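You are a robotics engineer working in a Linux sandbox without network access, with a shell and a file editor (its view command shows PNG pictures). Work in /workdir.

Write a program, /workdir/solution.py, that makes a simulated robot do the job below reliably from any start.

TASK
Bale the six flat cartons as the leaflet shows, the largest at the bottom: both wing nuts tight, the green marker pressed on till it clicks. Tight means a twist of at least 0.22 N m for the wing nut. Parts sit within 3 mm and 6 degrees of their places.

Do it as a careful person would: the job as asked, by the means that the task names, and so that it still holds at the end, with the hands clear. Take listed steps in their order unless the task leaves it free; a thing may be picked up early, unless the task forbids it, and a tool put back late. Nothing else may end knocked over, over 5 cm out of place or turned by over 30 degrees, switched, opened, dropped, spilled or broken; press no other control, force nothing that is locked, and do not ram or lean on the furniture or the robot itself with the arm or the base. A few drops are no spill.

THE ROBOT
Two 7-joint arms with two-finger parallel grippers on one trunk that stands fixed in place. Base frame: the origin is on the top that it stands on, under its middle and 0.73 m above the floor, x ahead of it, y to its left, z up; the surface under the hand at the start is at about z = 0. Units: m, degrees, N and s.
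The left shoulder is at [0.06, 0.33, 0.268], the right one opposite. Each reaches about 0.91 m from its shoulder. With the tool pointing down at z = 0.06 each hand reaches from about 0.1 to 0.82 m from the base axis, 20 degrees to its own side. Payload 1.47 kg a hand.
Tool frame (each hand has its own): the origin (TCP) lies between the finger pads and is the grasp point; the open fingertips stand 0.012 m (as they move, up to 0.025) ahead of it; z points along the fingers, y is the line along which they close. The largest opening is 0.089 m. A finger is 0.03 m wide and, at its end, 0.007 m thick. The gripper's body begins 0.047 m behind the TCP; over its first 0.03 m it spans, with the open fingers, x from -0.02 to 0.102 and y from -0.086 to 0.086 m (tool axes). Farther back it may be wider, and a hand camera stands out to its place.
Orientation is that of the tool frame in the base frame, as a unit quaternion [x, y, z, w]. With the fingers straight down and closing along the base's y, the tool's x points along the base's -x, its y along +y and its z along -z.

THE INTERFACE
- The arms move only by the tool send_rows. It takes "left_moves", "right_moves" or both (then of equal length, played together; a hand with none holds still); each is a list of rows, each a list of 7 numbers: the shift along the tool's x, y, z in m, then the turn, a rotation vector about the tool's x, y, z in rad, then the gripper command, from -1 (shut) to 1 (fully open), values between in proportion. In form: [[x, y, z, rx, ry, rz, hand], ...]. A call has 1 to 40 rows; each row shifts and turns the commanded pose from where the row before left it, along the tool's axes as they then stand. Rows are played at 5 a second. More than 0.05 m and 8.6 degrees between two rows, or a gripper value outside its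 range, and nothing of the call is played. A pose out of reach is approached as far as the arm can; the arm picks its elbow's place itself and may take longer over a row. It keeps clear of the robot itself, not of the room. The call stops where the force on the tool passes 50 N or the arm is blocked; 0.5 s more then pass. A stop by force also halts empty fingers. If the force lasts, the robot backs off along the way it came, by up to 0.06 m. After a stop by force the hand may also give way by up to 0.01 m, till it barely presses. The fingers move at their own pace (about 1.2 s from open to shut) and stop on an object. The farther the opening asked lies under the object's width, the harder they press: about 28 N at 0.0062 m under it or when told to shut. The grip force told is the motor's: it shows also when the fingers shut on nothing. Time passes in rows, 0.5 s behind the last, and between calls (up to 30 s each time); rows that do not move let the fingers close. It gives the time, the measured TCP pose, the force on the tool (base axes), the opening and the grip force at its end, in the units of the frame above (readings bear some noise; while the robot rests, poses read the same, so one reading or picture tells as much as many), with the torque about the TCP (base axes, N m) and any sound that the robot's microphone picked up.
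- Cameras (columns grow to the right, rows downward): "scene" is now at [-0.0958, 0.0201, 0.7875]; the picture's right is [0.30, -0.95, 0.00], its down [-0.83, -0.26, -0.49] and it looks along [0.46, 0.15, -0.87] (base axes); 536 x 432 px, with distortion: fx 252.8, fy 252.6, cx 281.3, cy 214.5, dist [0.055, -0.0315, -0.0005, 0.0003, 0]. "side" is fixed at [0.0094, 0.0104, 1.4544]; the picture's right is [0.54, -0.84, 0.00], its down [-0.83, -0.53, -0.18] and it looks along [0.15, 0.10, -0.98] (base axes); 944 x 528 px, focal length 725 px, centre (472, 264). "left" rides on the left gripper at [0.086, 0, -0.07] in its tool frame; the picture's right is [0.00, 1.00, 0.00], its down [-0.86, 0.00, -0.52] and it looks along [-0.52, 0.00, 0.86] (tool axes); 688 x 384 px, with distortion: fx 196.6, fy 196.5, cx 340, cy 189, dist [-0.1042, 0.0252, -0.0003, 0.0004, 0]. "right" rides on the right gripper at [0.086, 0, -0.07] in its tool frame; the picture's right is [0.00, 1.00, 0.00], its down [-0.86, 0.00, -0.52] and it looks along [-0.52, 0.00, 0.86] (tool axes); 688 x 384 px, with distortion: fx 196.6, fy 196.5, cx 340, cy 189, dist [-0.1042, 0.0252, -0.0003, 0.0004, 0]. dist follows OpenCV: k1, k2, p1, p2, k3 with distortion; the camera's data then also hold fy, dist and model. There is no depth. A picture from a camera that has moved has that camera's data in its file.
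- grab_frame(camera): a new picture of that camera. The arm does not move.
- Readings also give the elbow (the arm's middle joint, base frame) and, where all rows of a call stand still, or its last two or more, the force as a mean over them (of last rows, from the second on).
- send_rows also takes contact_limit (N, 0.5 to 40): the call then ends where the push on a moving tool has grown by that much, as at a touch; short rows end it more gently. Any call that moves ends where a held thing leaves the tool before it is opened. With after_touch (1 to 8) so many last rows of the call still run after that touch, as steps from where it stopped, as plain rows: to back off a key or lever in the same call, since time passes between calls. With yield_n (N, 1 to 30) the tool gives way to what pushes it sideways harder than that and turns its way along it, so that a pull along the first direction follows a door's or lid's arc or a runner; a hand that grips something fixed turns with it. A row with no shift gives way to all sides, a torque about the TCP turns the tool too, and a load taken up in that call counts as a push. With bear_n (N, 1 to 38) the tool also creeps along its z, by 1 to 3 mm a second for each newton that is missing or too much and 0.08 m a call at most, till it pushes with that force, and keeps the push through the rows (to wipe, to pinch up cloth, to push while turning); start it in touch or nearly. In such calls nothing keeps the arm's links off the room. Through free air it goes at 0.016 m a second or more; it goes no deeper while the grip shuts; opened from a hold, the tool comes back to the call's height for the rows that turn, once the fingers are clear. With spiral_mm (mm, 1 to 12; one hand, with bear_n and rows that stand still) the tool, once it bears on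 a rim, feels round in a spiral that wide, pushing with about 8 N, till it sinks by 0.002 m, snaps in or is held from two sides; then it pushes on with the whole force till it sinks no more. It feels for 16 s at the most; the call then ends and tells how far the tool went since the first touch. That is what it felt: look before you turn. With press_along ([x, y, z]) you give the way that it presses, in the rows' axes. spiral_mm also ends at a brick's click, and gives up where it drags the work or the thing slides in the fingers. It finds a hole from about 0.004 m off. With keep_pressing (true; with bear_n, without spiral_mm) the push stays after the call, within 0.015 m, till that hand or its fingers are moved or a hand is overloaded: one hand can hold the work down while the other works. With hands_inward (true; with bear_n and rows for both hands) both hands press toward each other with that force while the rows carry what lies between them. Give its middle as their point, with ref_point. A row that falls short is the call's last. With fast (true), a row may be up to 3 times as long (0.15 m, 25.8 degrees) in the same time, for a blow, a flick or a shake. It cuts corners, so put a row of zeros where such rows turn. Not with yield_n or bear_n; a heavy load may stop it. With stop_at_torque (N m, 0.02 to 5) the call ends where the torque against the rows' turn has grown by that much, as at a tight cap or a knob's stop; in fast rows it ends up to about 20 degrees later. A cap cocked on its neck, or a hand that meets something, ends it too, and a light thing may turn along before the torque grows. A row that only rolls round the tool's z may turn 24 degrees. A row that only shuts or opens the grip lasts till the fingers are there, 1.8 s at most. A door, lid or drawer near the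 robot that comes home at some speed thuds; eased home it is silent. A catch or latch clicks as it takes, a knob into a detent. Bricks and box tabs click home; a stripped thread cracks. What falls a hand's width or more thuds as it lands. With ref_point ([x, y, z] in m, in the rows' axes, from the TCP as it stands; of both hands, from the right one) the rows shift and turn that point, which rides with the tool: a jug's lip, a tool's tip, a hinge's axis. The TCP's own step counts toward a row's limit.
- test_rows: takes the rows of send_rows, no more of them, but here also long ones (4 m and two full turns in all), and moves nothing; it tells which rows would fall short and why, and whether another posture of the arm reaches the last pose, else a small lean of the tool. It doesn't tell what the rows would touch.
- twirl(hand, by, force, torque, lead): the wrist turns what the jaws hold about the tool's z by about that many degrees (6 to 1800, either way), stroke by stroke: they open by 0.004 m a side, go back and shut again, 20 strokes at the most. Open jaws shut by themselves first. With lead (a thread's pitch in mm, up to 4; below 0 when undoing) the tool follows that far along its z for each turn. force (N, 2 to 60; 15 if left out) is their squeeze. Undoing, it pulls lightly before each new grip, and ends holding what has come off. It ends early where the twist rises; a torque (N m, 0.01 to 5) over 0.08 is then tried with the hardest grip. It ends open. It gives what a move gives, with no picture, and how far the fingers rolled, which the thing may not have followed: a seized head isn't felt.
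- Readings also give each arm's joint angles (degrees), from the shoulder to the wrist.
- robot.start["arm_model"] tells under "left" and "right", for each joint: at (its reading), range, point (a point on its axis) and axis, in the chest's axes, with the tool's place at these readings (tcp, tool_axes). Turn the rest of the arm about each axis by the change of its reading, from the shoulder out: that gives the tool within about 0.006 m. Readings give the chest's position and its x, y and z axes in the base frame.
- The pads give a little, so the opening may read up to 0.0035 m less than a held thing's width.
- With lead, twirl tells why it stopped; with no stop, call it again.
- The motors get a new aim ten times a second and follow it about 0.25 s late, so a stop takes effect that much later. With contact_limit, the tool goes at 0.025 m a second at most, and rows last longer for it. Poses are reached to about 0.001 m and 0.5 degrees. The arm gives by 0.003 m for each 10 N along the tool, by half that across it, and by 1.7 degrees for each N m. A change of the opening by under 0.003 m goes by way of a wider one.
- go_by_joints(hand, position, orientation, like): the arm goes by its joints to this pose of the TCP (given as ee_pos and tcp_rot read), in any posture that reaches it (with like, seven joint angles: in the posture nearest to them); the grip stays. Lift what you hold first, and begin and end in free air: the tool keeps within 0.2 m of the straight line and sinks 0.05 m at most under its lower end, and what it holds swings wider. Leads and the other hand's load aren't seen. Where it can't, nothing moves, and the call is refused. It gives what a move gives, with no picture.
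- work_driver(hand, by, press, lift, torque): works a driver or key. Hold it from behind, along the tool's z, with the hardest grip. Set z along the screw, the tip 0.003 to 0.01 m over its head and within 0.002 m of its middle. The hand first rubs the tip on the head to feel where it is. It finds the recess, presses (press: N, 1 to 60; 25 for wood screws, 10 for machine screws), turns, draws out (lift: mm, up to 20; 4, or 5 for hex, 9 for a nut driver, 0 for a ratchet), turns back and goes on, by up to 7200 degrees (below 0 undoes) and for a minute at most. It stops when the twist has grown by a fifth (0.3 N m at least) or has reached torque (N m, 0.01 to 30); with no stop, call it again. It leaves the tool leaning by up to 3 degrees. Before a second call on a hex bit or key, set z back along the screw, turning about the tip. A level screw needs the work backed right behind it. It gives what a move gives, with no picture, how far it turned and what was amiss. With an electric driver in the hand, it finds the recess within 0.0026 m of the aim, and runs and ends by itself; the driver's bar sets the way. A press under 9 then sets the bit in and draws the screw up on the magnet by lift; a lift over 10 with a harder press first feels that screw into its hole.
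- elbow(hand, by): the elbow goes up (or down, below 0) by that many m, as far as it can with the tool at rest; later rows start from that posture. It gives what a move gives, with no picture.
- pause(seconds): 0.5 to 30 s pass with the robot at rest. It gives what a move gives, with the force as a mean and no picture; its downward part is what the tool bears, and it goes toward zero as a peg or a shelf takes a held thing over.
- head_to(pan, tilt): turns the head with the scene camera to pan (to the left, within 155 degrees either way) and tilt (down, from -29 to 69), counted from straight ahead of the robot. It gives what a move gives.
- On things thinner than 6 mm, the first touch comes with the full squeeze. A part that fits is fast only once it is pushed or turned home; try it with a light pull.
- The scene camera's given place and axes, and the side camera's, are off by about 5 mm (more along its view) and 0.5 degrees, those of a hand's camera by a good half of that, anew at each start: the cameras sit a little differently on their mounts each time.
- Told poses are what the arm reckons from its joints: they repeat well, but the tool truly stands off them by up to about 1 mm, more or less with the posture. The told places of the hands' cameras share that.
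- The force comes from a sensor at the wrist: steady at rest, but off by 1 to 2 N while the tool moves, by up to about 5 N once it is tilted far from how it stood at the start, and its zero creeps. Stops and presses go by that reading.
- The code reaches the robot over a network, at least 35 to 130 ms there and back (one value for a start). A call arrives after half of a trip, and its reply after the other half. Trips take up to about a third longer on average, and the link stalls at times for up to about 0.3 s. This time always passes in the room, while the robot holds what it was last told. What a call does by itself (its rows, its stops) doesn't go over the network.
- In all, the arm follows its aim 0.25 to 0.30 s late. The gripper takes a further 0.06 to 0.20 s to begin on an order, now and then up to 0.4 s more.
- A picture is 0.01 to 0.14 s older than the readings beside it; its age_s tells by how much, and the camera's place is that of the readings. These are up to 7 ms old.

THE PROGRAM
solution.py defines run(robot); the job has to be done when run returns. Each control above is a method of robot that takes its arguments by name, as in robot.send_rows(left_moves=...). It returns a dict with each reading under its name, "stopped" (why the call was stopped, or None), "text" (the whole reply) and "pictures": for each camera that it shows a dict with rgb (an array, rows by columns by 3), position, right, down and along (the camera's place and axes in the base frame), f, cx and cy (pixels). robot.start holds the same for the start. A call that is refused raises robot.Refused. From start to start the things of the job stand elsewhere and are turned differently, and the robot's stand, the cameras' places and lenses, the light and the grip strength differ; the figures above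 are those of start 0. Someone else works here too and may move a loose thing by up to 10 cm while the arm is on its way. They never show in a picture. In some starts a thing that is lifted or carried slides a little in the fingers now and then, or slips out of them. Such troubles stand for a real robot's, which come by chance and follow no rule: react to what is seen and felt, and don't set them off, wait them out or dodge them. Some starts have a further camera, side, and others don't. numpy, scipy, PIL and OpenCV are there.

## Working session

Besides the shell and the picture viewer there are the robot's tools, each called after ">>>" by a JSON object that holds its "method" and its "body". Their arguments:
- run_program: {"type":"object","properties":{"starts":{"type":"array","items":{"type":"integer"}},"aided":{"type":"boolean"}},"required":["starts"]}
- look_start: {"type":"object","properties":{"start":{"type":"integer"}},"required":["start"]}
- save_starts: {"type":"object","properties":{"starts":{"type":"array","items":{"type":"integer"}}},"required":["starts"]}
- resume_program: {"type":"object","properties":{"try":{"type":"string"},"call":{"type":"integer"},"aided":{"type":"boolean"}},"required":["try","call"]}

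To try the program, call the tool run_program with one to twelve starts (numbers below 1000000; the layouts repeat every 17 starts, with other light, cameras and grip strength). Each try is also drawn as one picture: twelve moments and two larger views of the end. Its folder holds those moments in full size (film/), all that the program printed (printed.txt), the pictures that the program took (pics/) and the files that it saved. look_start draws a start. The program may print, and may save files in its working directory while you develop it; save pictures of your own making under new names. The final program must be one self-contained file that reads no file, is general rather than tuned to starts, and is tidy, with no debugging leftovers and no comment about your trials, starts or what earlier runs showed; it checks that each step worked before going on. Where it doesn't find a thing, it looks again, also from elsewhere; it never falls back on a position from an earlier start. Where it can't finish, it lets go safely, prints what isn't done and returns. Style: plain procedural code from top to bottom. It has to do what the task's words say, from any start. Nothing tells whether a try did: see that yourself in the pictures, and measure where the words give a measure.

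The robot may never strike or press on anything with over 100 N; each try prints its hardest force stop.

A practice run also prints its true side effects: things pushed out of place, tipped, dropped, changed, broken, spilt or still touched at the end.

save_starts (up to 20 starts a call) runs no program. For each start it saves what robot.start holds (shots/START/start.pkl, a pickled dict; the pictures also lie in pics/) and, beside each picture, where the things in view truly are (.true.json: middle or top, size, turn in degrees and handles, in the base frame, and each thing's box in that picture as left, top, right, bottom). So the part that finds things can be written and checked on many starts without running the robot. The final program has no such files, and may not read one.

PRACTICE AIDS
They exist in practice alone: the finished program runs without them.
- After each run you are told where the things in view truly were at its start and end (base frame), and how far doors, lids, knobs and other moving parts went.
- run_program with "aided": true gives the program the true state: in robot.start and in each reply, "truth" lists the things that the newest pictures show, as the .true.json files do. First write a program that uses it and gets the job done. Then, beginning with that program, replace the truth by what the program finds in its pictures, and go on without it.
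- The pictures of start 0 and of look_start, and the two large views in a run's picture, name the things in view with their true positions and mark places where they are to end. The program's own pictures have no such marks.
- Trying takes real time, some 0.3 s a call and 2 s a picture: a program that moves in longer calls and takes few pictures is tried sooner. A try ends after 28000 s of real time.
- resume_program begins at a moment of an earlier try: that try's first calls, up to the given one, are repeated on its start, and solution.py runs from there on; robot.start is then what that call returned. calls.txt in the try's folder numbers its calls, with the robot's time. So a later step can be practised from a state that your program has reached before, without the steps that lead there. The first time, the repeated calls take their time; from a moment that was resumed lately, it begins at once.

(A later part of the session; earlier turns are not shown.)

```bash
cd /workdir && cat src/4_steps.py
```

```text
# ---------------------------------------------------------------- getting to know the table

def remember(kind, places):
    """Note where the loose things of a kind lie; they are obstacles too."""
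    job.loose[kind] = list(places)
    for index in range(WANTED[kind][0]):
        job.blocks[kind, index] = [block(place, place[2], SIZES[kind][:2], SIZES[kind][3]) for place in places[index:index + 1]]


def fix_board(board):
    job.board = np.asarray(board, float)
    job.blocks['board'] = [block(board, board[2], BOARD_SIZE, BOARD_TOP)]
    job.blocks['studs'] = [block(xy, 0, (0.008, 0.008), STUD_TOP) for xy in on_board(STUDS)]
    job.blocks['wall'] = [block(on_board([BENCH_BEHIND + 0.1, 0]), board[2], (0.2, 3), 1.0)]


def views_from(hand, yaw, stations):
    use(hand)
    views = []
    for xy in stations:
        travel(hand, spot(within_reach(hand, xy, low=0.22), HIGH, yaw), OPEN)
        views.append(look(hand))
    return views


def table_views(shift):
    """Pictures of the whole table from high up."""
    return (views_from('right', -90, grid([0.35], [-0.27, -0.07, 0.13])[0] + shift)
            + views_from('left', 90, grid([0.35], [0.22, 0.44])[0] + shift))


def rack_views(shift):
    """Pictures along the cartons that stand to the left of the board, if any are still there."""
    if not any(job.left[kind] for kind in CARTONS):
        return []
    return views_from('left', 180, on_board(grid([-0.03], [0.37, 0.29, 0.21])[0]) + shift / 4)


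def take_stock(table, rack):
    """Find the leaflets and every part that is still to be fitted."""
    leaflets = find(table, 'leaflet')
    if leaflets:
        job.blocks['leaflet'] = [
            block(place[:2] + (LEAFLET_DEPTH + share * LEAFLET_LEAN - SIZES['leaflet'][0]) / 2 * heading(place[2]), place[2],
                  (LEAFLET_DEPTH - share * LEAFLET_LEAN, LEAFLET_WIDTH), (share + 1 / 6) * LEAFLET_TOP)
            for place in leaflets for share in np.arange(6) / 6]
    for kind, count in job.left.items():
        views, around = (rack, on_board([0, 0.3])) if kind in CARTONS else (table, None)
        remember(kind, find(views, kind, around)[:count] if count else [])
        stand, size, top = ('rack', (0.11, 0.036), RACK_TOP) if kind in CARTONS else ('holder', (0.044, 0.044), HOLDER_TOP)
        if count == WANTED[kind][0] and kind in ('post', *CARTONS):
            job.blocks[stand] += [block(place, place[2], size, top) for place in job.loose[kind]]


def calibrate(hand, views):
    """Learn from the board how this hand's camera is mounted. Returns the board's place, as this hand sees it."""
    use(hand)
    touch = spot(within_reach(hand, job.board, high=0.7), BOARD_TOP + tip_reach(0), bearing(hand, job.board) + 180)
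    travel(hand, raised(hand, touch, HIGH), 0)
    move(hand, shifted(touch, [0, 0, 0.012]))
    if not feel(hand, shifted(touch, [0, 0, -0.012]), 3, step=0.0015):
        raise Trouble('the board is not where it was seen')
    bot.offset[hand] = np.array([0, 0, measured(hand)[2] - touch[2]])
    bot.aim[hand] = measured(hand)
    views = [view for view in views if view.hand == hand]
    for wrist, aside in ((45, (0, 0.04)), (135, (-0.04, 0)), (225, (0, -0.04)), (315, (0.02, 0))):
        xy = within_reach(hand, job.board[:2] + aside, high=0.66)
        rise(hand, 0.17)
        travel(hand, spot(xy, 0.17, bearing(hand, xy) + wrist), OPEN)
        views.append(look(hand))
    move(hand, raised(hand, bot.aim[hand], HIGH))
    return fit_mount(hand, views)


SHIFTS = np.array([[0, 0], [0.12, 0.06], [-0.07, -0.08]])


def get_ready():
    """Find the board, calibrate both hands on it and find the parts."""
    for hand in HANDS:
        raise_elbow(hand, spot(PARK[hand], HIGH, bearing(hand, PARK[hand]) + 180))
    table = []
    for shift in SHIFTS:
        table += table_views(shift)
        balance(table)
        boards = find(table, 'board')
        if boards:
            break
    else:
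        raise Trouble('the board was not found')
    fix_board(boards[0])
    rack = rack_views(SHIFTS[0])
    boards = {hand: calibrate(hand, table + rack) for hand in HANDS[::-1]}
    fix_board(np.mean(list(boards.values()), 0))
    for hand in HANDS:
        bot.skew[hand][:2] = boards[hand][:2] - job.board[:2]
    take_stock(table, rack)
    if 'leaflet' not in job.blocks or any(len(job.loose[kind]) < count for kind, count in job.left.items()):
        take_stock(table + table_views(SHIFTS[1]), rack + rack_views(SHIFTS[1]))


def search(kind):
    """Look the table over anew, and from elsewhere too while a thing of this kind is missing."""
    table, rack = [], []
    for shift in SHIFTS:
        table += table_views(shift)
        rack += rack_views(shift)
        take_stock(table, rack)
        if len(job.loose[kind]) == job.left[kind]:
            return
        job.blocks['bare'] = []


# ---------------------------------------------------------------- taking and fitting parts

EVERY_WAY = range(0, 360, 15)
LEANS = ((0, 0.0), (20, 0.003), (-20, 0.003))


def upright_spot(kind, xy, level, yaw):
    """The spot from which the hand holds a carton that stands upright on a level."""
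    short, long = CARTONS[kind]
    return spot(xy[:2] + (CARTON_END - long / 2) * heading(yaw), level + short - 0.001, yaw)


def grasps(kind, place):
    """The ways to take a thing, as (spot, opening, cost)."""
    both_ways = (place[2], place[2] + 180)
    if kind in CARTONS:
        return [(upright_spot(kind, place, RACK_FLOOR, yaw), 0.024, 0.0) for yaw in both_ways]
    if kind == 'bar':  # off its middle, so that the camera sees a hole; next to the board, with one finger hugging it
        return [(spot(place[:2] + turned([-off, aside], yaw), 0.028, yaw), width, cost + off)
                for yaw in both_ways for off in (0.02, 0.032)
                for width, aside, cost in ((0.05, 0, 0), (0.041, 0, 0.03), (0.041, 0.002, 0.14), (0.041, -0.002, 0.14))]
    z, width, yaws = {'post': (0.060, 0.032, EVERY_WAY), 'marker': (0.029, 0.042, EVERY_WAY),
                      'nut': (NUT_GRASP, 0.036, np.add.outer(both_ways, (0, -18, 18)).ravel())}[kind]
    return [(spot(place, z + higher, yaw, (0, lean)), width, 0.02 * abs(lean)) for yaw in yaws for lean, higher in LEANS]


def holds(hand, kind):
    return -0.004 < opening(hand) - SIZES[kind][1] < 0.003


def taking_options(kind, index, place, failed=()):
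    """The ways to take a thing with either hand; grasps like those that have failed cost more."""
    skip = [(kind, index)] + [(other, slot) for other in CARTONS for slot in (0, 1) if kind in CARTONS]
    options = []
    for grasp, width, cost in grasps(kind, place):
        cost += 0.3 * sum(np.all(np.abs(wrap(grasp - other)) < [0.0015] * 3 + [10] * 3) for other in failed)
        options += [Option(hand, [shifted(grasp, [0, 0, 0.07]), grasp], width, skip, cost) for hand in HANDS]
    return options


def take(kind, goals):
    """Pick up a waiting thing with a hand that also reaches one of the goals. Returns the hand and the grasp's height."""
    reaches = {(hand, lean): any(strain(hand, shifted(goal, [0, 0, 0, 0, 0, lean])) < 0.97 for goal in goals)
               for hand in HANDS for lean, _ in LEANS}
    failed = []
    for _ in range(7):
        if not job.loose[kind]:
            break
        hand, (hover, grasp), width, ((_, index), *_), _ = approach([
            option for index, place in enumerate(job.loose[kind]) for option in taking_options(kind, index, place, failed)
            if reaches[option.hand, option.spots[0][5]]])
        others = list(job.loose[kind])
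        place = others.pop(index)
        seen = locate(kind, look(hand), place)
        if seen is None:
            job.blocks['bare'].append(block(place, 0, (0.002, 0.002), 0))
            search(kind)
            continue
        remember(kind, [seen] + others)
        turn = wrap(seen[2] - place[2], 180)
        if np.linalg.norm(seen[:2] - place[:2]) > 0.006 or abs(turn) > 5:
            continue
        grasp = spot(seen[:2] + turned(grasp[:2] - place[:2], turn), grasp[2], grasp[3] + turn, grasp[4:])
        move(hand, shifted(grasp, [0, 0, 0.045]))
        if not feel(hand, grasp, 5):
            height = measured(hand)[2]
            grip(hand, 0)
            if holds(hand, kind):
                remember(kind, others)
                sagged = np.subtract(SIZES[kind], (0, 0, 0.012, 0))
                bot.load[hand] = (body(sagged, seen) - grasp[:3]) @ axes_of(grasp)
                return hand, height
        failed.append(grasp)
        grip(hand, width)
        rise(hand, hover[2])
    raise Trouble(f'the {NAMES[kind]} could not be picked up')


def let_go(hand):
    bot.load.clear()
    grip(hand, opening(hand) + 0.018)
    rise(hand, bot.aim[hand][2] + 0.05)


def fit(hand, kind, target, yaws, drop, rim, seat):
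    """Carry the held part over its target and lower it past the rim to the seat.

    drop is how far the part's underside is below the TCP.
    """
    lean = bot.aim[hand][4:]
    overs = [spot(target, rim + drop + 0.025, yaw, lean) for yaw in yaws]
    over = approach([Option(hand, [over], opening(hand)) for over in overs]).spots[0]
    middle = held(kind, look(hand), drop)
    for count, nudge in enumerate(np.array([[0, 0], [0, 0], [3, 0], [-3, 0], [0, 3], [0, -3], [6, 0], [-6, 0]]) / 1000):
        goal = spot(target + turned(nudge - [middle, 0], over[3]), rim + drop, over[3], lean)
        halfway = goal[2] - (rim - seat) / 2
        move(hand, shifted(goal, [0, 0, 0.008]))
        feel(hand, at_height(goal, seat + drop - 0.006), 3)
        if measured(hand)[2] > goal[2] - 0.002 and count == 0:
            drop, before = max(drop, measured(hand)[2] - rim), middle
            middle = held(kind, look(hand), drop)
            if abs(middle - before) > 0.0015:
                rise(hand, rim + drop + 0.008)
                continue
        if measured(hand)[2] > seat + drop + 0.003:
            press(hand, 8, spiral_mm=4)
        if measured(hand)[2] < halfway:
            return
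        rise(hand, rim + drop + 0.008)
        middle = held(kind, look(hand), drop)
    raise Trouble(f'the {NAMES[kind]} does not go on')


def set_post(hole):
    hand, height = take('post', [spot(hole, 0.11, yaw) for yaw in EVERY_WAY])
    rise(hand, height + 0.04, step=0.015)
    fit(hand, 'post', hole, EVERY_WAY, height - POST_FOOT, BOARD_TOP, POST_FOOT)
    let_go(hand)
    seen = locate('post', look(hand), np.r_[hole, 0])
    if seen is None or np.linalg.norm(seen[:2] - hole) > 0.005:
        raise Trouble('the post does not stand in its hole')


def laying(kind, level, yaw, share):
    """The hand's spot and opening while a carton's far edge sinks on the lower finger, from share 0 to share 1."""
    short, long = CARTONS[kind]
    slope, pitch = 50 + (np.degrees(np.arcsin(0.023 / short)) - 50) * share, 50 + 13 * share ** 1.5
    width, bite = CARTON_THICK + (0.085 - CARTON_THICK) * min(1, 1.15 * share), 0.026 - 0.006 * share
    ahead = (0.005 if kind == 'large' else 0.015) - 0.005 * share  # its near edge slips back by about that much
    out, up = (short * heading(slope) + width / 2 * heading(pitch + 90) + (tip_reach(width) - bite) * heading(pitch))
    xy = on_board([ahead - short / 2 + out, 0]) + (CARTON_END - long / 2) * heading(yaw)
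    return spot(xy, level + up, yaw, (90 - pitch) * heading(job.board[2] + 90 - yaw)), width


def land(hand, place):
    """Set the held carton on its edge so gently that the pile stays put. Returns by how much it touched early."""
    backward = -axes_of(place)[:, 2]
    travel(hand, shifted(place, 0.035 * backward + [0, 0, 0.08]))
    move(hand, shifted(place, 0.035 * backward))
    before = np.inf
    while True:
        feel(hand, shifted(place, 0.0007 * backward), 1.2, step=0.001)
        early = (measured(hand) - place)[:3] @ backward
        if early < 0.003 or early > before - 0.002:  # so light a touch counts only when it is felt twice
            return early
        before = early
        move(hand, shifted(bot.aim[hand], 0.003 * backward))


def take_anew(hand, kind, level, yaw):
    """Let a carton that has slid in the fingers settle upright on the pile, and grip it in the right place."""
    place = upright_spot(kind, on_board([0.045, 0]), level, yaw)
    land(hand, place)
    for _ in range(5):
        grip(hand, CARTON_THICK + 0.005)
        move(hand, place, step=0.004)
        grip(hand, 0)
        aside = slid_aside(hand)
        if abs(aside) < 0.002:
            return
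        place = shifted(place, np.clip(aside, -0.012, 0.012) * axes_of(place)[:, 0])


def lay_carton(kind, level):
    """Stand a carton on the pile by its near edge and lower its far edge on the opening fingers."""
    stands = [laying(kind, level, job.board[2] + side, 0)[0] for side in (90, -90)]
    hand, height = take(kind, stands)
    stand = min(stands, key=lambda place: strain(hand, place))
    rise(hand, height + 0.06, step=0.02)
    for attempt in range(4):
        if land(hand, stand) < 0.003 + 0.002 * attempt and (attempt > 1 or abs(slid_aside(hand)) < 0.004):
            break
        take_anew(hand, kind, level, stand[3])
    else:
        raise Trouble(f'a {NAMES[kind]} keeps sliding in the fingers')
    bot.load.clear()
    grip(hand, CARTON_THICK + 0.005)
    play(hand, [laying(kind, level, stand[3], share) for share in np.arange(1, 17) / 16], contact_limit=8)
    move(hand, shifted(bot.aim[hand], -0.035 * axes_of(bot.aim[hand])[:, 2]), step=0.005)
    rise(hand, 0.15)


def pushing_spots(xy, level, outward):
    """The spots where the shut fingers, just over a level, touch a side that faces outward."""
    spots, outward = [], np.r_[outward, 0]
    for yaw in yaw_of(outward) + np.array([90, -90]):
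        for lean in ((0, 0), (20, 0), (-20, 0), (0, 20), (0, -20)):
            _, across, along = axes_of(spot(xy, 0, yaw, lean)).T
            corner = at_level(xy, level + 0.002 + 0.015 * heading(abs(lean[1]))[1]) + 0.005 * max(along @ outward, 0) * outward
            tcp = corner - tip_reach(0) * along + FINGER_THICK * np.sign(across @ outward) * across
            spots.append(spot(tcp, tcp[2], yaw, lean))
    return spots


def push_edge(kind, level, side, along, further):
    """Push a carton's edge in to its line with the shut fingers; side is the edge's outward normal on the board."""
    edge = on_board(side * (np.array(CARTONS[kind]) / 2 - further) + along * np.abs(side[::-1]))
    outward = turned(side, job.board[2])
    hand, (_, outer, inner) = approach([
        Option(hand, [shifted(inner, [*0.02 * outward, 0.016]), shifted(inner, 0.02 * outward), inner], 0, ['pile'],
               0.02 * np.hypot(*inner[4:])) for inner in pushing_spots(edge, level, outward) for hand in HANDS])[:2]
    if not feel(hand, outer, 3):
        feel(hand, inner, 5)
        move(hand, shifted(bot.aim[hand], 0.004 * outward))
    rise(hand, outer[2] + 0.03)


def view_of_pile():
    over = spot(on_board([-0.04, 0]), 0.21, job.board[2] + 180)
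    return look(approach([Option(hand, [spot(within_reach(hand, over, high=0.7), 0.21, over[3])], OPEN) for hand in HANDS]).hand)


def square_carton(kind, level):
    """Push the top carton to the middle of the board, till a picture shows it there."""
    trim, pushed = np.zeros(len(EDGES)), np.zeros(len(EDGES), bool)
    for allowed in np.array([11, 18, 19, 20, 22, 24, 26]) / 10000:
        off = off_centre(kind, level, view_of_pile())
        across, lengthwise = off[0], off[1:].mean()
        askew = abs(np.degrees((off[1] - off[2]) / (EDGES[1][1] - EDGES[2][1]))) > 3
        if np.hypot(across, lengthwise) < allowed and not askew:
            return
        left_over = np.array([across, lengthwise, lengthwise])
        trim += 0.6 * left_over * pushed * (np.abs(left_over) < 0.003)
        pushed = np.array([abs(across) > 0.0008] + [abs(lengthwise) > 0.0008 or askew] * 2)
        signs = np.sign(off if askew else left_over)
        for index in np.flatnonzero(pushed):
            side, along = EDGES[index]
            push_edge(kind, level, signs[index] * np.array(side), along, signs[index] * trim[index])
    raise Trouble(f'a {NAMES[kind]} does not lie in the middle')


def set_bar():
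    yaws = job.board[2] + np.array([90, -90])
    hand, drop = take('bar', [spot(job.board, 0.15, yaw) for yaw in yaws])
    rise(hand, drop + 0.03, step=0.01)
    fit(hand, 'bar', job.board[:2], yaws, drop, STUD_TOP, STACK_TOP)
    let_go(hand)
    seen, score = settle([view_of_pile()], 'bar', job.board + [0, 0, 90], 0.008, STACK_TOP)
    if score < WANTED['bar'][1] or np.linalg.norm(seen[:2] - job.board[:2]) > 0.005 or abs(seen[2] - job.board[2] - 90) > 2:
        raise Trouble('the press bar does not lie on the studs')


def twist(hand):
    return bot.reading[hand + '_moment'][2]


def half_turn(nut, **options):
    """Take a nut by its hub and turn it down by up to half a turn. Returns True once it is tight.

    nut.start is the spot, wound back, where its wings lie between the fingers.
    """
    hand = nut.hand
    move(hand, nut.start, SWING)
    if np.linalg.norm(measured(hand)[:2] - nut.start[:2]) > 0.001:
        move(hand, nut.start)
    slack = twist(hand)
    grip(hand, 0)
    if not holds(hand, 'nut'):
        raise Trouble('the wing nut is not between the fingers')
    before, axis = measured(hand), nut.start[:2]
    if roll(hand, -min(180, roll_of(hand, nut.start) - 15), PITCH / 2, **options):
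        while roll_of(hand, bot.aim[hand]) > 20 and twist(hand) - slack < TIGHT:
            roll(hand, -5, rest=4)
    else:
        axis = (before[:2] + measured(hand)[:2]) / 2  # the stud has led the hand round its own axis
    tight = twist(hand) - slack >= TIGHT
    grip(hand, SWING)
    yaw = bot.aim[hand][3] + 180 * (roll_of(hand, bot.aim[hand]) < 165)
    nut.start = spot(0.3 * nut.start[:2] + 0.7 * axis, max(nut.start[2] - PITCH / 2, BAR_TOP + NUT_GRASP), yaw)
    return tight


def set_nut(stud):
    """Put a nut on a stud. Returns the way its wings point."""
    hand, drop = take('nut', [spot(stud, 0.15, yaw) for yaw in EVERY_WAY])
    rise(hand, drop + 0.03, step=0.015)
    fit(hand, 'nut', stud, bearing(hand, stud) + np.array([290, 260, 110, 80]), drop, STUD_TOP, THREAD_START)
    bot.load.clear()
    grip(hand, SWING)
    return bot.aim[hand][3]


def run_down(hand, stud, yaw):
    """Catch the thread of a nut that sits on a stud, and turn the nut down till it nearly meets the bar."""
    yaw += 180 * (roll_of(hand, spot(stud, 0, yaw)) < 180)
    nut = SimpleNamespace(hand=hand, start=spot(stud, THREAD_START + NUT_GRASP, yaw))
    for _ in range(2):
        half_turn(nut, bear_n=4)
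    while nut.start[2] > BAR_TOP + NUT_GRASP + 0.002 and not half_turn(nut, stop_at_torque=TIGHT / 2):
        pass
    if nut.start[2] > BAR_TOP + NUT_GRASP + 0.004:
        raise Trouble('a wing nut binds before it is down')
    rise(hand, 0.16)
    return nut


def tighten(nut):
    use(nut.hand)
    travel(nut.hand, at_height(nut.start, 0.15), SWING)
    if not any(half_turn(nut, stop_at_torque=TIGHT / 2) for _ in range(20)):
        raise Trouble('a wing nut does not get tight')
    rise(nut.hand, 0.16)


def clicked():
    return any('snap' in sound or 'click' in sound for sound in bot.sounds)


def set_marker():
    hand, drop = take('marker', [spot(job.board, 0.15, yaw) for yaw in EVERY_WAY])
    rise(hand, drop + 0.03, step=0.015)
    bot.sounds.clear()
    fit(hand, 'marker', job.board[:2], EVERY_WAY, drop, STACK_TOP + PIN_TOP, BAR_TOP)
    for force in (8, 12, 16):
        if not clicked():
            press(hand, force)
    let_go(hand)
    if not clicked():
        raise Trouble('the marker did not click')
```

```bash
cd /workdir && cat src/1_head.py src/2_motion.py
```

```text
"""Bale six flat cartons: posts, cartons from large to small, press bar, wing nuts, marker.

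Lengths are in m, angles in degrees. A spot is a pose of a hand's TCP, written as
[x, y, z, yaw, lean about x, lean about y], with x and y turned by the yaw. With all three
angles 0 the fingers point straight down and close along the base's y.
"""
from collections import namedtuple
from contextlib import suppress
from itertools import product
from types import SimpleNamespace

import cv2
import numpy as np
from scipy import ndimage
from scipy.optimize import least_squares
from scipy.spatial.transform import Rotation

# The parts. Places on the board are counted from its middle, with y along the studs.
BOARD_SIZE, BOARD_TOP = (0.24, 0.29), 0.020
HOLES = np.array([[0.102, 0.06], [0.102, -0.06], [-0.102, 0.06], [-0.102, -0.06]])
HOLE_RADIUS = 0.0085
STUDS, STUD_TOP = np.array([[0.0, -0.12], [0.0, 0.12]]), 0.100
POST_RADIUS, POST_FOOT, POST_TOP = 0.008, 0.003, 0.083
CARTONS = {'large': (0.18, 0.22), 'medium': (0.155, 0.19), 'small': (0.13, 0.16)}
CARTON_THICK, FLAP_TOP, CARTON_CORNER = 0.0069, 0.0045, 0.003  # the corners are cut back by that much
CARTON_END = 0.094  # from the TCP to the end of a held carton, which puts that end in the camera's view
RACK_FLOOR, RACK_TOP, HOLDER_TOP = 0.008, 0.06, 0.022
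STACK_TOP = BOARD_TOP + 6 * CARTON_THICK
BAR_SIZE, BAR_THICK, PIN_TOP = (0.27, 0.032), 0.016, 0.028
BAR_TOP = STACK_TOP + BAR_THICK
HUB_RADIUS, HUB_TOP, WING_SPAN, NUT_TOP, PITCH = 0.0095, 0.012, 0.046, 0.023, 0.00125
WING = ((0.009, 0.004), (0.020, 0.010), (0.023, 0.020), (0.016, 0.023), (0.009, 0.012))  # its corners, out and up
THREAD_START = BAR_TOP + 0.008  # a nut's underside where its thread catches
NUT_GRASP, SWING = 0.028, 0.062  # the TCP's height over a nut's underside, and the opening that clears its wings
MARKER_RADIUS, MARKER_TOP = 0.014, 0.018
LEAFLET_WIDTH, LEAFLET_LEAN, LEAFLET_DEPTH, LEAFLET_TOP = 0.42, 0.17, 0.193, 0.265
BENCH_BEHIND = 0.42  # from the board's middle to the back of the bench that it is screwed to
# Length, width, foot and top of each thing as it waits on the table; of a leaflet, its lowest strip.
SIZES = {'board': (*BOARD_SIZE, 0, BOARD_TOP), 'leaflet': (0.04, LEAFLET_WIDTH, 0, 0.005),
         'post': (2 * POST_RADIUS, 2 * POST_RADIUS, POST_FOOT, POST_TOP), 'bar': (*BAR_SIZE, 0, BAR_THICK),
         'nut': (WING_SPAN, 2 * HUB_RADIUS, 0, NUT_TOP), 'marker': (2 * MARKER_RADIUS, 2 * MARKER_RADIUS, 0, MARKER_TOP),
         **{kind: (long, CARTON_THICK, RACK_FLOOR, RACK_FLOOR + short) for kind, (short, long) in CARTONS.items()}}
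# Where a carton on the pile is measured and pushed: an edge's outward normal, and the place along that edge.
EDGES = (((1, 0), 0.0), ((0, 1), 0.045), ((0, 1), -0.045))
NAMES = {'post': 'guide post', 'bar': 'press bar', 'nut': 'wing nut', 'marker': 'marker', **{kind: kind + ' carton' for kind in CARTONS}}
TIGHT = 0.5  # N m, well over the 0.22 that is asked for

# Colours, as log(red / green) and log(blue / green), less those of the table.
TINTS = {'wood': (0.14, -0.14), 'kraft': (0.18, -0.28), 'grey': (-0.06, 0.11), 'yellow': (0.17, -0.75),
         'green': (-0.58, -0.24), 'blue': (-0.43, 0.53), 'red': (0.7, -0.04)}
COLOURS = {'board': 'wood', 'leaflet': 'grey', 'post': 'yellow', 'bar': 'blue', 'nut': 'grey', 'marker': 'green',
           'large': 'kraft', 'medium': 'grey', 'small': 'red'}
# How many there are of each thing, and the least contrast of an outline that counts as one.
WANTED = {'board': (1, 0.2), 'leaflet': (2, 0.12), 'post': (4, 0.22), 'bar': (1, 0.28), 'nut': (2, 0.2), 'marker': (1, 0.35),
          'large': (2, 0.1), 'medium': (2, 0.1), 'small': (2, 0.1)}
SHOWN = 0.25  # the least share of a fallen part's outline that has to show in its colour
TOPPLE = {'post': 4, 'bar': 10, 'nut': 36, 'marker': 42}  # the tilt from which a part still drops onto its underside
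LEVELS = ('table', 'board', 'holder', 'pile', 'bar', ('bar', 0))  # the obstacles that a fallen part can lie on
TRIES = 10  # to get a fallen part to stand
CELL = 0.002  # the spacing of the places that are searched

# The robot.
HANDS, OTHER = ('right', 'left'), {'right': 'left', 'left': 'right'}
SHOULDER = {'left': np.array([0.06, 0.33, 0.268]), 'right': np.array([0.06, -0.33, 0.268])}
PARK = {'left': np.array([0.24, 0.57]), 'right': np.array([0.24, -0.57])}
DOWN = np.diag([-1.0, 1.0, -1.0])
OPEN, FINGER_THICK = 0.0888, 0.0065
HIGH = 0.33  # a hand at this height is over everything on the table

bot = SimpleNamespace(robot=None, reading=None, busy=None, aim={}, width={}, load={}, offset={}, mount={}, skew={}, cast={}, sounds=[])
job = SimpleNamespace(board=None, blocks={}, loose={}, left={}, tight=False)

# A way to do something: the hand, the spots it goes through, its opening, the obstacles it means to touch,
# and what else speaks against it.
Option = namedtuple('Option', 'hand spots width skip cost', defaults=[(), 0.0])
# A way to pinch a fallen part: the line along which the fingers close, the part's width there, the offset from its middle,
# the leans of the hand, and how far the fingertips may go below that point.
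Pinch = namedtuple('Pinch', 'closing width offset leans bites', defaults=[(0, -15, 15, -30, 30), (0.011, 0.005)])


class Trouble(Exception):
    """A step did not work out."""


class Slipped(Trouble):
    """What the hand carried has left the fingers."""


# ---------------------------------------------------------------- poses and moves

def wrap(angle, period=360.0):
    return (angle + period / 2) % period - period / 2


def heading(yaw):
    return np.array([np.cos(np.radians(yaw)), np.sin(np.radians(yaw))])


def yaw_of(vector):
    return np.degrees(np.arctan2(vector[1], vector[0]))


def turned(points, yaw):
    c, s = heading(yaw)
    return np.asarray(points, float) @ np.array([[c, s], [-s, c]])


def at_level(xy, z):
    xy = np.asarray(xy, float)
    return np.concatenate([xy, np.broadcast_to(z, xy.shape[:-1])[..., None]], -1)


def on_board(points):
    return job.board[:2] + turned(points, job.board[2])


def spot(xy, z, yaw, lean=(0.0, 0.0)):
    return np.array([xy[0], xy[1], z, yaw, lean[0], lean[1]], float)


def shifted(place, by):
    return place + np.r_[by, np.zeros(6 - len(by))]


def at_height(place, z):
    return shifted(place, [0, 0, z - place[2]])


def axes_of(place):
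    """The tool's axes at a spot, as columns."""
    lean = Rotation.from_rotvec([place[4], place[5], 0], degrees=True)
    return (Rotation.from_euler('z', place[3], degrees=True) * lean).as_matrix() @ DOWN


def spot_of(point, axes):
    """The spot at a point with these axes of the tool."""
    lean = np.cross([0, 0, -1], axes[:, 2]) / np.sinc(np.arccos(np.clip(-axes[2, 2], -1, 1)) / np.pi)
    yaw = yaw_of(Rotation.from_rotvec(-lean).as_matrix() @ axes @ DOWN[0])
    return np.r_[point, yaw, turned(np.degrees(lean[:2]), -yaw)]


def measured(hand):
    """The spot where the hand is, by the newest reading."""
    return spot_of(bot.reading[hand + '_ee_pos'] - bot.offset[hand], Rotation.from_quat(bot.reading[hand + '_tcp_rot']).as_matrix())


def bearing(hand, xy):
    return yaw_of(np.asarray(xy)[:2] - SHOULDER[hand][:2])


def radius_of(hand, xy):
    return np.linalg.norm(np.asarray(xy)[:2] - SHOULDER[hand][:2])


def within_reach(hand, xy, low=0.25, high=0.62):
    return SHOULDER[hand][:2] + np.clip(radius_of(hand, xy), low, high) * heading(bearing(hand, xy))


def roll_of(hand, place):
    """The wrist's roll at a spot, from 0 to 360; the wrist cannot pass through either end."""
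    return (place[3] - bearing(hand, place)) % 360


def tip_reach(width):
    """How far the fingertips stand ahead of the TCP at this opening."""
    return np.sqrt(0.055 ** 2 - (width / 2 - 0.0089) ** 2) - 0.030


def opening(hand):
    return bot.reading[hand + '_opening']


def note(reply):
    bot.reading = reply
    bot.sounds += [line for line in reply['text'].split('\n') if line.startswith('heard')]


def rows_for(hand, path):
    """The rows that lead a hand along a path of (spot, opening)."""
    last, rows = bot.aim[hand], []
    for place, width in path:
        axes = axes_of(last)
        turn = Rotation.from_matrix(axes.T @ axes_of(place)).as_rotvec()
        rows.append(np.r_[(place[:3] - last[:3]) @ axes, turn, np.clip(2 * width / OPEN - 1, -1, 1)].tolist())
        last = place
    return {hand + '_moves': rows}


def play(hand, path, **options):
    """Follow a path of (spot, opening). Returns why the hand was stopped, or None."""
    for first in range(0, len(path), 40):
        note(bot.robot.send_rows(**rows_for(hand, path[first:first + 40]), **options))
        last, bot.width[hand] = path[first:first + 40][-1]
        stopped = bot.reading['stopped']
        miss = measured(hand) - last
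        miss[3] = wrap(miss[3])
        # Rows count from the commanded pose, which the readings show only with some scatter.
        lost = stopped or 'bear_n' in options or np.linalg.norm(miss[:3]) > 0.002 or np.abs(miss[3:]).max() > 2
        bot.aim[hand] = last + miss * (1.0 if lost else 0.5)
        if hand in bot.load and (opening(hand) < 0.002 or 'left the tool' in (stopped or '')):
            raise Slipped('it slipped out of the fingers')
        if stopped:
            return stopped
    return None


def line(hand, start, goal, step=0.04):
    """Spots a row apart on a line that bends round the arm's foot and keeps the wrist within its range."""
    count = max(1, int(np.ceil(np.linalg.norm(goal[:3] - start[:3]) / step - 1e-6)))
    inner = min(radius_of(hand, start), radius_of(hand, goal), 0.25)
    while True:
        spots = np.linspace(start, goal, count + 1)
        spots[:, :2] = [within_reach(hand, place, inner, 1.0) for place in spots]
        rolls = np.linspace(roll_of(hand, start), roll_of(hand, goal), count + 1)
        spots[:, 3] = rolls + [bearing(hand, place) for place in spots]
        rows = np.diff(spots, axis=0)
        if np.linalg.norm(wrap(rows[:, 3:]), axis=1).max() < 8 and np.linalg.norm(rows[:, :3], axis=1).max() < 0.048:
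            return list(spots[1:])
        count += 1


def move(hand, goal, width=None, step=0.04, **options):
    width = bot.width[hand] if width is None else width
    return play(hand, [(place, width) for place in line(hand, bot.aim[hand], goal, step)], **options)


def feel(hand, goal, force, step=0.004):
    """Go slowly toward a spot; True if something stopped the hand on the way."""
    return move(hand, goal, step=step, contact_limit=force) is not None


def rise(hand, z, step=0.04):
    if bot.aim[hand][2] < z:
        move(hand, at_height(bot.aim[hand], z), step=step)


def grip(hand, width):
    """Open or shut the fingers. A fixed thing between them pulls the hand aside, but not its commanded pose."""
    aim = bot.aim[hand]
    play(hand, [(aim, width)])
    bot.aim[hand] = aim


def roll(hand, by, sink=0.0, rest=0, **options):
    """Turn the hand about the vertical, anticlockwise from above, and then rest for some rows."""
    aim, count = bot.aim[hand], int(np.ceil(abs(by) / 20))
    path = [(shifted(aim, [0, 0, -sink * i / count, by * i / count]), bot.width[hand]) for i in range(1, count + 1)]
    stopped = play(hand, path + path[-1:] * rest, **options)
    bot.aim[hand] = spot(aim, *bot.aim[hand][2:4], aim[4:])
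    return stopped


def press(hand, force, **options):
    """Bear straight down with a force."""
    down = [*map(float, -axes_of(bot.aim[hand])[2])]
    return play(hand, [(bot.aim[hand], bot.width[hand])] * 5, bear_n=force, press_along=down, **options)


# ---------------------------------------------------------------- keeping clear

def block(xy, yaw, size, top):
    """An obstacle: a box that stands on the table."""
    return np.array([xy[0], xy[1], yaw, size[0], size[1], top])


def box_points(x, y, z, gap=0.008):
    """Points that fill a box, so closely that a stud cannot pass between them."""
    ticks = [np.linspace(*ends, int(np.ptp(ends) / step) + 2) for ends, step in ((x, gap), (y, gap), (z, 2 * gap))]
    return np.stack(np.meshgrid(*ticks), -1).reshape(-1, 3)


def body(size, place):
    """Points on the sides of an upright box, or of a cylinder if it is as wide as it is long."""
    length, width, foot, top = size
    if length == width:
        rim = heading(np.arange(0, 360, 15)).T * width / 2
    else:
        rim = box_points((-length / 2, length / 2), (-width / 2, width / 2), (0, 0), 0.016)[::2, :2]
    heights = np.linspace(foot, top, int((top - foot) / 0.025) + 2)
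    return np.vstack([at_level(place[:2] + turned(rim, place[2]), z) for z in heights])


def gripper_parts(width):
    """Points that fill the two fingers, the body, the camera and the wrist, in the tool's frame."""
    tip, inner, knuckle = tip_reach(width), width / 2, 0.054 + 0.4 * width
    finger = np.vstack([box_points((-0.015, 0.015), (inner, inner + 0.007), (tip - 0.009, tip)),
                        box_points((-0.015, 0.015), (inner, inner + 0.013), (tip - 0.04, tip - 0.009)),
                        box_points((-0.015, 0.015), (inner, (inner + knuckle) / 2), (tip - 0.06, tip - 0.045)),
                        box_points((-0.015, 0.015), (inner, knuckle), (tip - 0.09, tip - 0.064))])
    return [finger, finger * [1, -1, 1], box_points((-0.03, 0.03), (-0.053, 0.053), (-0.08, -0.047)),
            box_points((0.04, 0.11), (-0.02, 0.02), (-0.095, -0.047), 0.012),
            box_points((-0.06, 0.04), (-0.053, 0.053), (-0.15, -0.08), 0.016),
            box_points((-0.045, 0.045), (-0.045, 0.045), (-0.32, -0.17), 0.03)]


def hand_points(hand, width):
    return np.vstack(gripper_parts(width) + ([bot.load[hand]] if hand in bot.load else []))


def strain(hand, place):
    """How near a spot is to the limits of the arm, with its elbow up: under 1 it is within them."""
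    camera, _, along = axes_of(place).T
    back = place[:3] - 0.246 * along
    forearm = np.r_[heading(bearing(hand, back)), 0]
    for _ in range(3):  # the wrist's middle lies off the tool's axis, on the side that the forearm comes from
        outward = forearm - along * (forearm @ along)
        outward /= np.linalg.norm(outward)
        arm = back - 0.076 * outward - SHOULDER[hand]
        stretch = np.linalg.norm(arm)
        slope = np.arcsin(arm[2] / stretch) - np.arccos(min((stretch ** 2 + 0.035) / (0.703 * stretch), 1)) - 0.22
        forearm = np.r_[np.cos(slope) * heading(yaw_of(arm)), np.sin(slope)]
    bend, spin = np.degrees(np.arccos(np.clip([forearm @ along, camera @ outward], -1, 1)))
    foot = np.interp(place[2], (0.06, 0.12), (0.195, 0.182))  # the room that the arm's own foot takes
    cramp = max(foot / radius_of(hand, back), 0.18 / radius_of(OTHER[hand], (back + place[:3]) / 2))
    return max(abs(stretch - 0.395) / 0.25, max(spin, abs(roll_of(hand, place) - 180)) / 166, (70 - bend) / 60, cramp)


def inside(offsets, yaw, size, margin=0.0):
    """Which offsets from a thing's middle lie within its footprint."""
    return (np.abs(turned(offsets, -yaw)) < np.array(size[:2]) / 2 + margin).all(-1)


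def ground(cells, names=LEVELS):
    """The height of what a small thing would lie on at these places."""
    return np.max([top * inside(cells - [x, y], yaw, (length, width))
                   for name in names for x, y, yaw, length, width, top in job.blocks.get(name, [])], 0)


def clearance(spots, points, skip=(), below=0.05):
    """The least distance from these points of a hand, at any of the spots, to an obstacle.

    Obstacles that end more than a given distance below all of the points do not count.
    """
    cloud = np.vstack([points @ axes_of(place).T + place[:3] for place in spots])
    least, lowest = 1.0, cloud[:, 2].min()
    for name, blocks in job.blocks.items():
        for x, y, yaw, length, width, top in ([] if name in skip else blocks):
            if top > lowest - below:
                near = cloud[cloud[:, 2] < top + 0.05]
                aside = (np.abs(turned(near[:, :2] - [x, y], -yaw)) - [length / 2, width / 2]).clip(0)
                least = min(least, np.hypot(np.hypot(*aside.T), np.maximum(near[:, 2] - top, 0)).min())
    return least


def merit(option):
    """More for room around the hand, less for strain."""
    worst = max(strain(option.hand, place) for place in option.spots)
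    room = clearance(option.spots, hand_points(option.hand, option.width), option.skip, 0) if worst < 1 else 0
    if room <= 0:
        return -np.inf
    return min(room / 0.015, 1) - max(worst - 0.75, 0) - 0.1 * worst + 0.1 * (option.hand == bot.busy) - option.cost


def raised(hand, place, z):
    """The spot lifted toward a height, as far as the arm reaches."""
    while z > place[2] and strain(hand, at_height(place, z)) > max(0.98, strain(hand, place)):
        z -= 0.01
    return at_height(place, max(z, place[2]))


def way(hand, start, goal, points):
    """Spots from start to goal: up, across as low as is clear, and down. None if there is no clear way."""
    wanted = np.clip(0.9 * clearance([start, goal], points), 0.003, 0.018)
    best, best_room = None, 0.0
    for z in np.arange(min(start[2], goal[2]), HIGH + 0.07, 0.03):
        up, down = raised(hand, start, z), raised(hand, goal, z)
        middle = (up + down) / 2
        middle[:2] = within_reach(hand, middle, min(radius_of(hand, up), radius_of(hand, down), 0.25), 1.0)
        for share in (0.5, 0, 1):
            middle[3] = bearing(hand, middle) + roll_of(hand, start) * (1 - share) + roll_of(hand, goal) * share
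            across = line(hand, up, raised(hand, middle, z)) + line(hand, raised(hand, middle, z), down)
            room = clearance(across, points)
            if room > best_room:
                best, best_room = line(hand, start, up) + across + line(hand, down, goal), room
            if room >= wanted:
                return best
    return best


def in_reach(hand, spots):
    path = [(place, bot.width[hand]) for place in spots[::-1][::len(spots) // 40 + 1][::-1]]
    return 'every row is in reach' in bot.robot.test_rows(**rows_for(hand, path))['text']


def way_to(hand, goal, width):
    """The way to a spot for a hand that first narrows its fingers, if they are to be narrower."""
    if hand not in bot.load and width < opening(hand) - 0.015:
        grip(hand, width)
    return way(hand, bot.aim[hand], goal, hand_points(hand, max(width, opening(hand))))


def follow(hand, spots, width):
    if spots is None:
        raise Trouble('there is no clear way for the hand')
    stopped = play(hand, [(place, 0 if hand in bot.load else width) for place in spots])
    if stopped or np.linalg.norm(measured(hand)[:3] - spots[-1][:3]) > 0.01:
        raise Trouble('the arm was held up on its way')
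    if bot.reading[hand + '_elbow'][2] < 0.5 and abs(bot.reading[hand + '_joint angles'][2]) > 35:
        note(bot.robot.elbow(hand=hand, by=0.1))


def travel(hand, goal, width=None):
    """Go to a spot in free air."""
    width = bot.width[hand] if width is None else width
    follow(hand, way_to(hand, goal, width), width)


def approach(options):
    """Go to the first spot of the best option that the arm can follow to its end. Returns that option."""
    scores = np.array([merit(option) for option in options])
    for index in np.argsort(-scores)[:np.sum(scores > -np.inf)]:
        hand, spots, width = options[index][:3]
        use(hand)
        path = way_to(hand, spots[0], width)
        if path is not None and in_reach(hand, path + spots[1:]):
            follow(hand, path, width)
            return options[index]
    raise Trouble('no hand can get there')


def raise_elbow(hand, goal):
    """Go to a high spot in the posture with the elbow over the shoulder."""
    side = 1 if hand == 'right' else -1
    like = [side * bearing(hand, goal), -25, 0, 125, 0, 80, side * (180 - roll_of(hand, goal))]
    note(bot.robot.go_by_joints(hand=hand, position=[*map(float, goal[:3] + bot.offset[hand])], like=[*map(float, like)],
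                                orientation=[*map(float, Rotation.from_matrix(axes_of(goal)).as_quat())]))
    bot.aim[hand] = measured(hand)


def park(hand):
    if np.linalg.norm(bot.aim[hand][:2] - PARK[hand]) > 0.02:
        travel(hand, spot(PARK[hand], HIGH, bearing(hand, PARK[hand]) + np.clip(roll_of(hand, bot.aim[hand]), 120, 240)))


def use(hand):
    """Get the other hand out of this one's way."""
    park(OTHER[hand])
    bot.busy = hand
```

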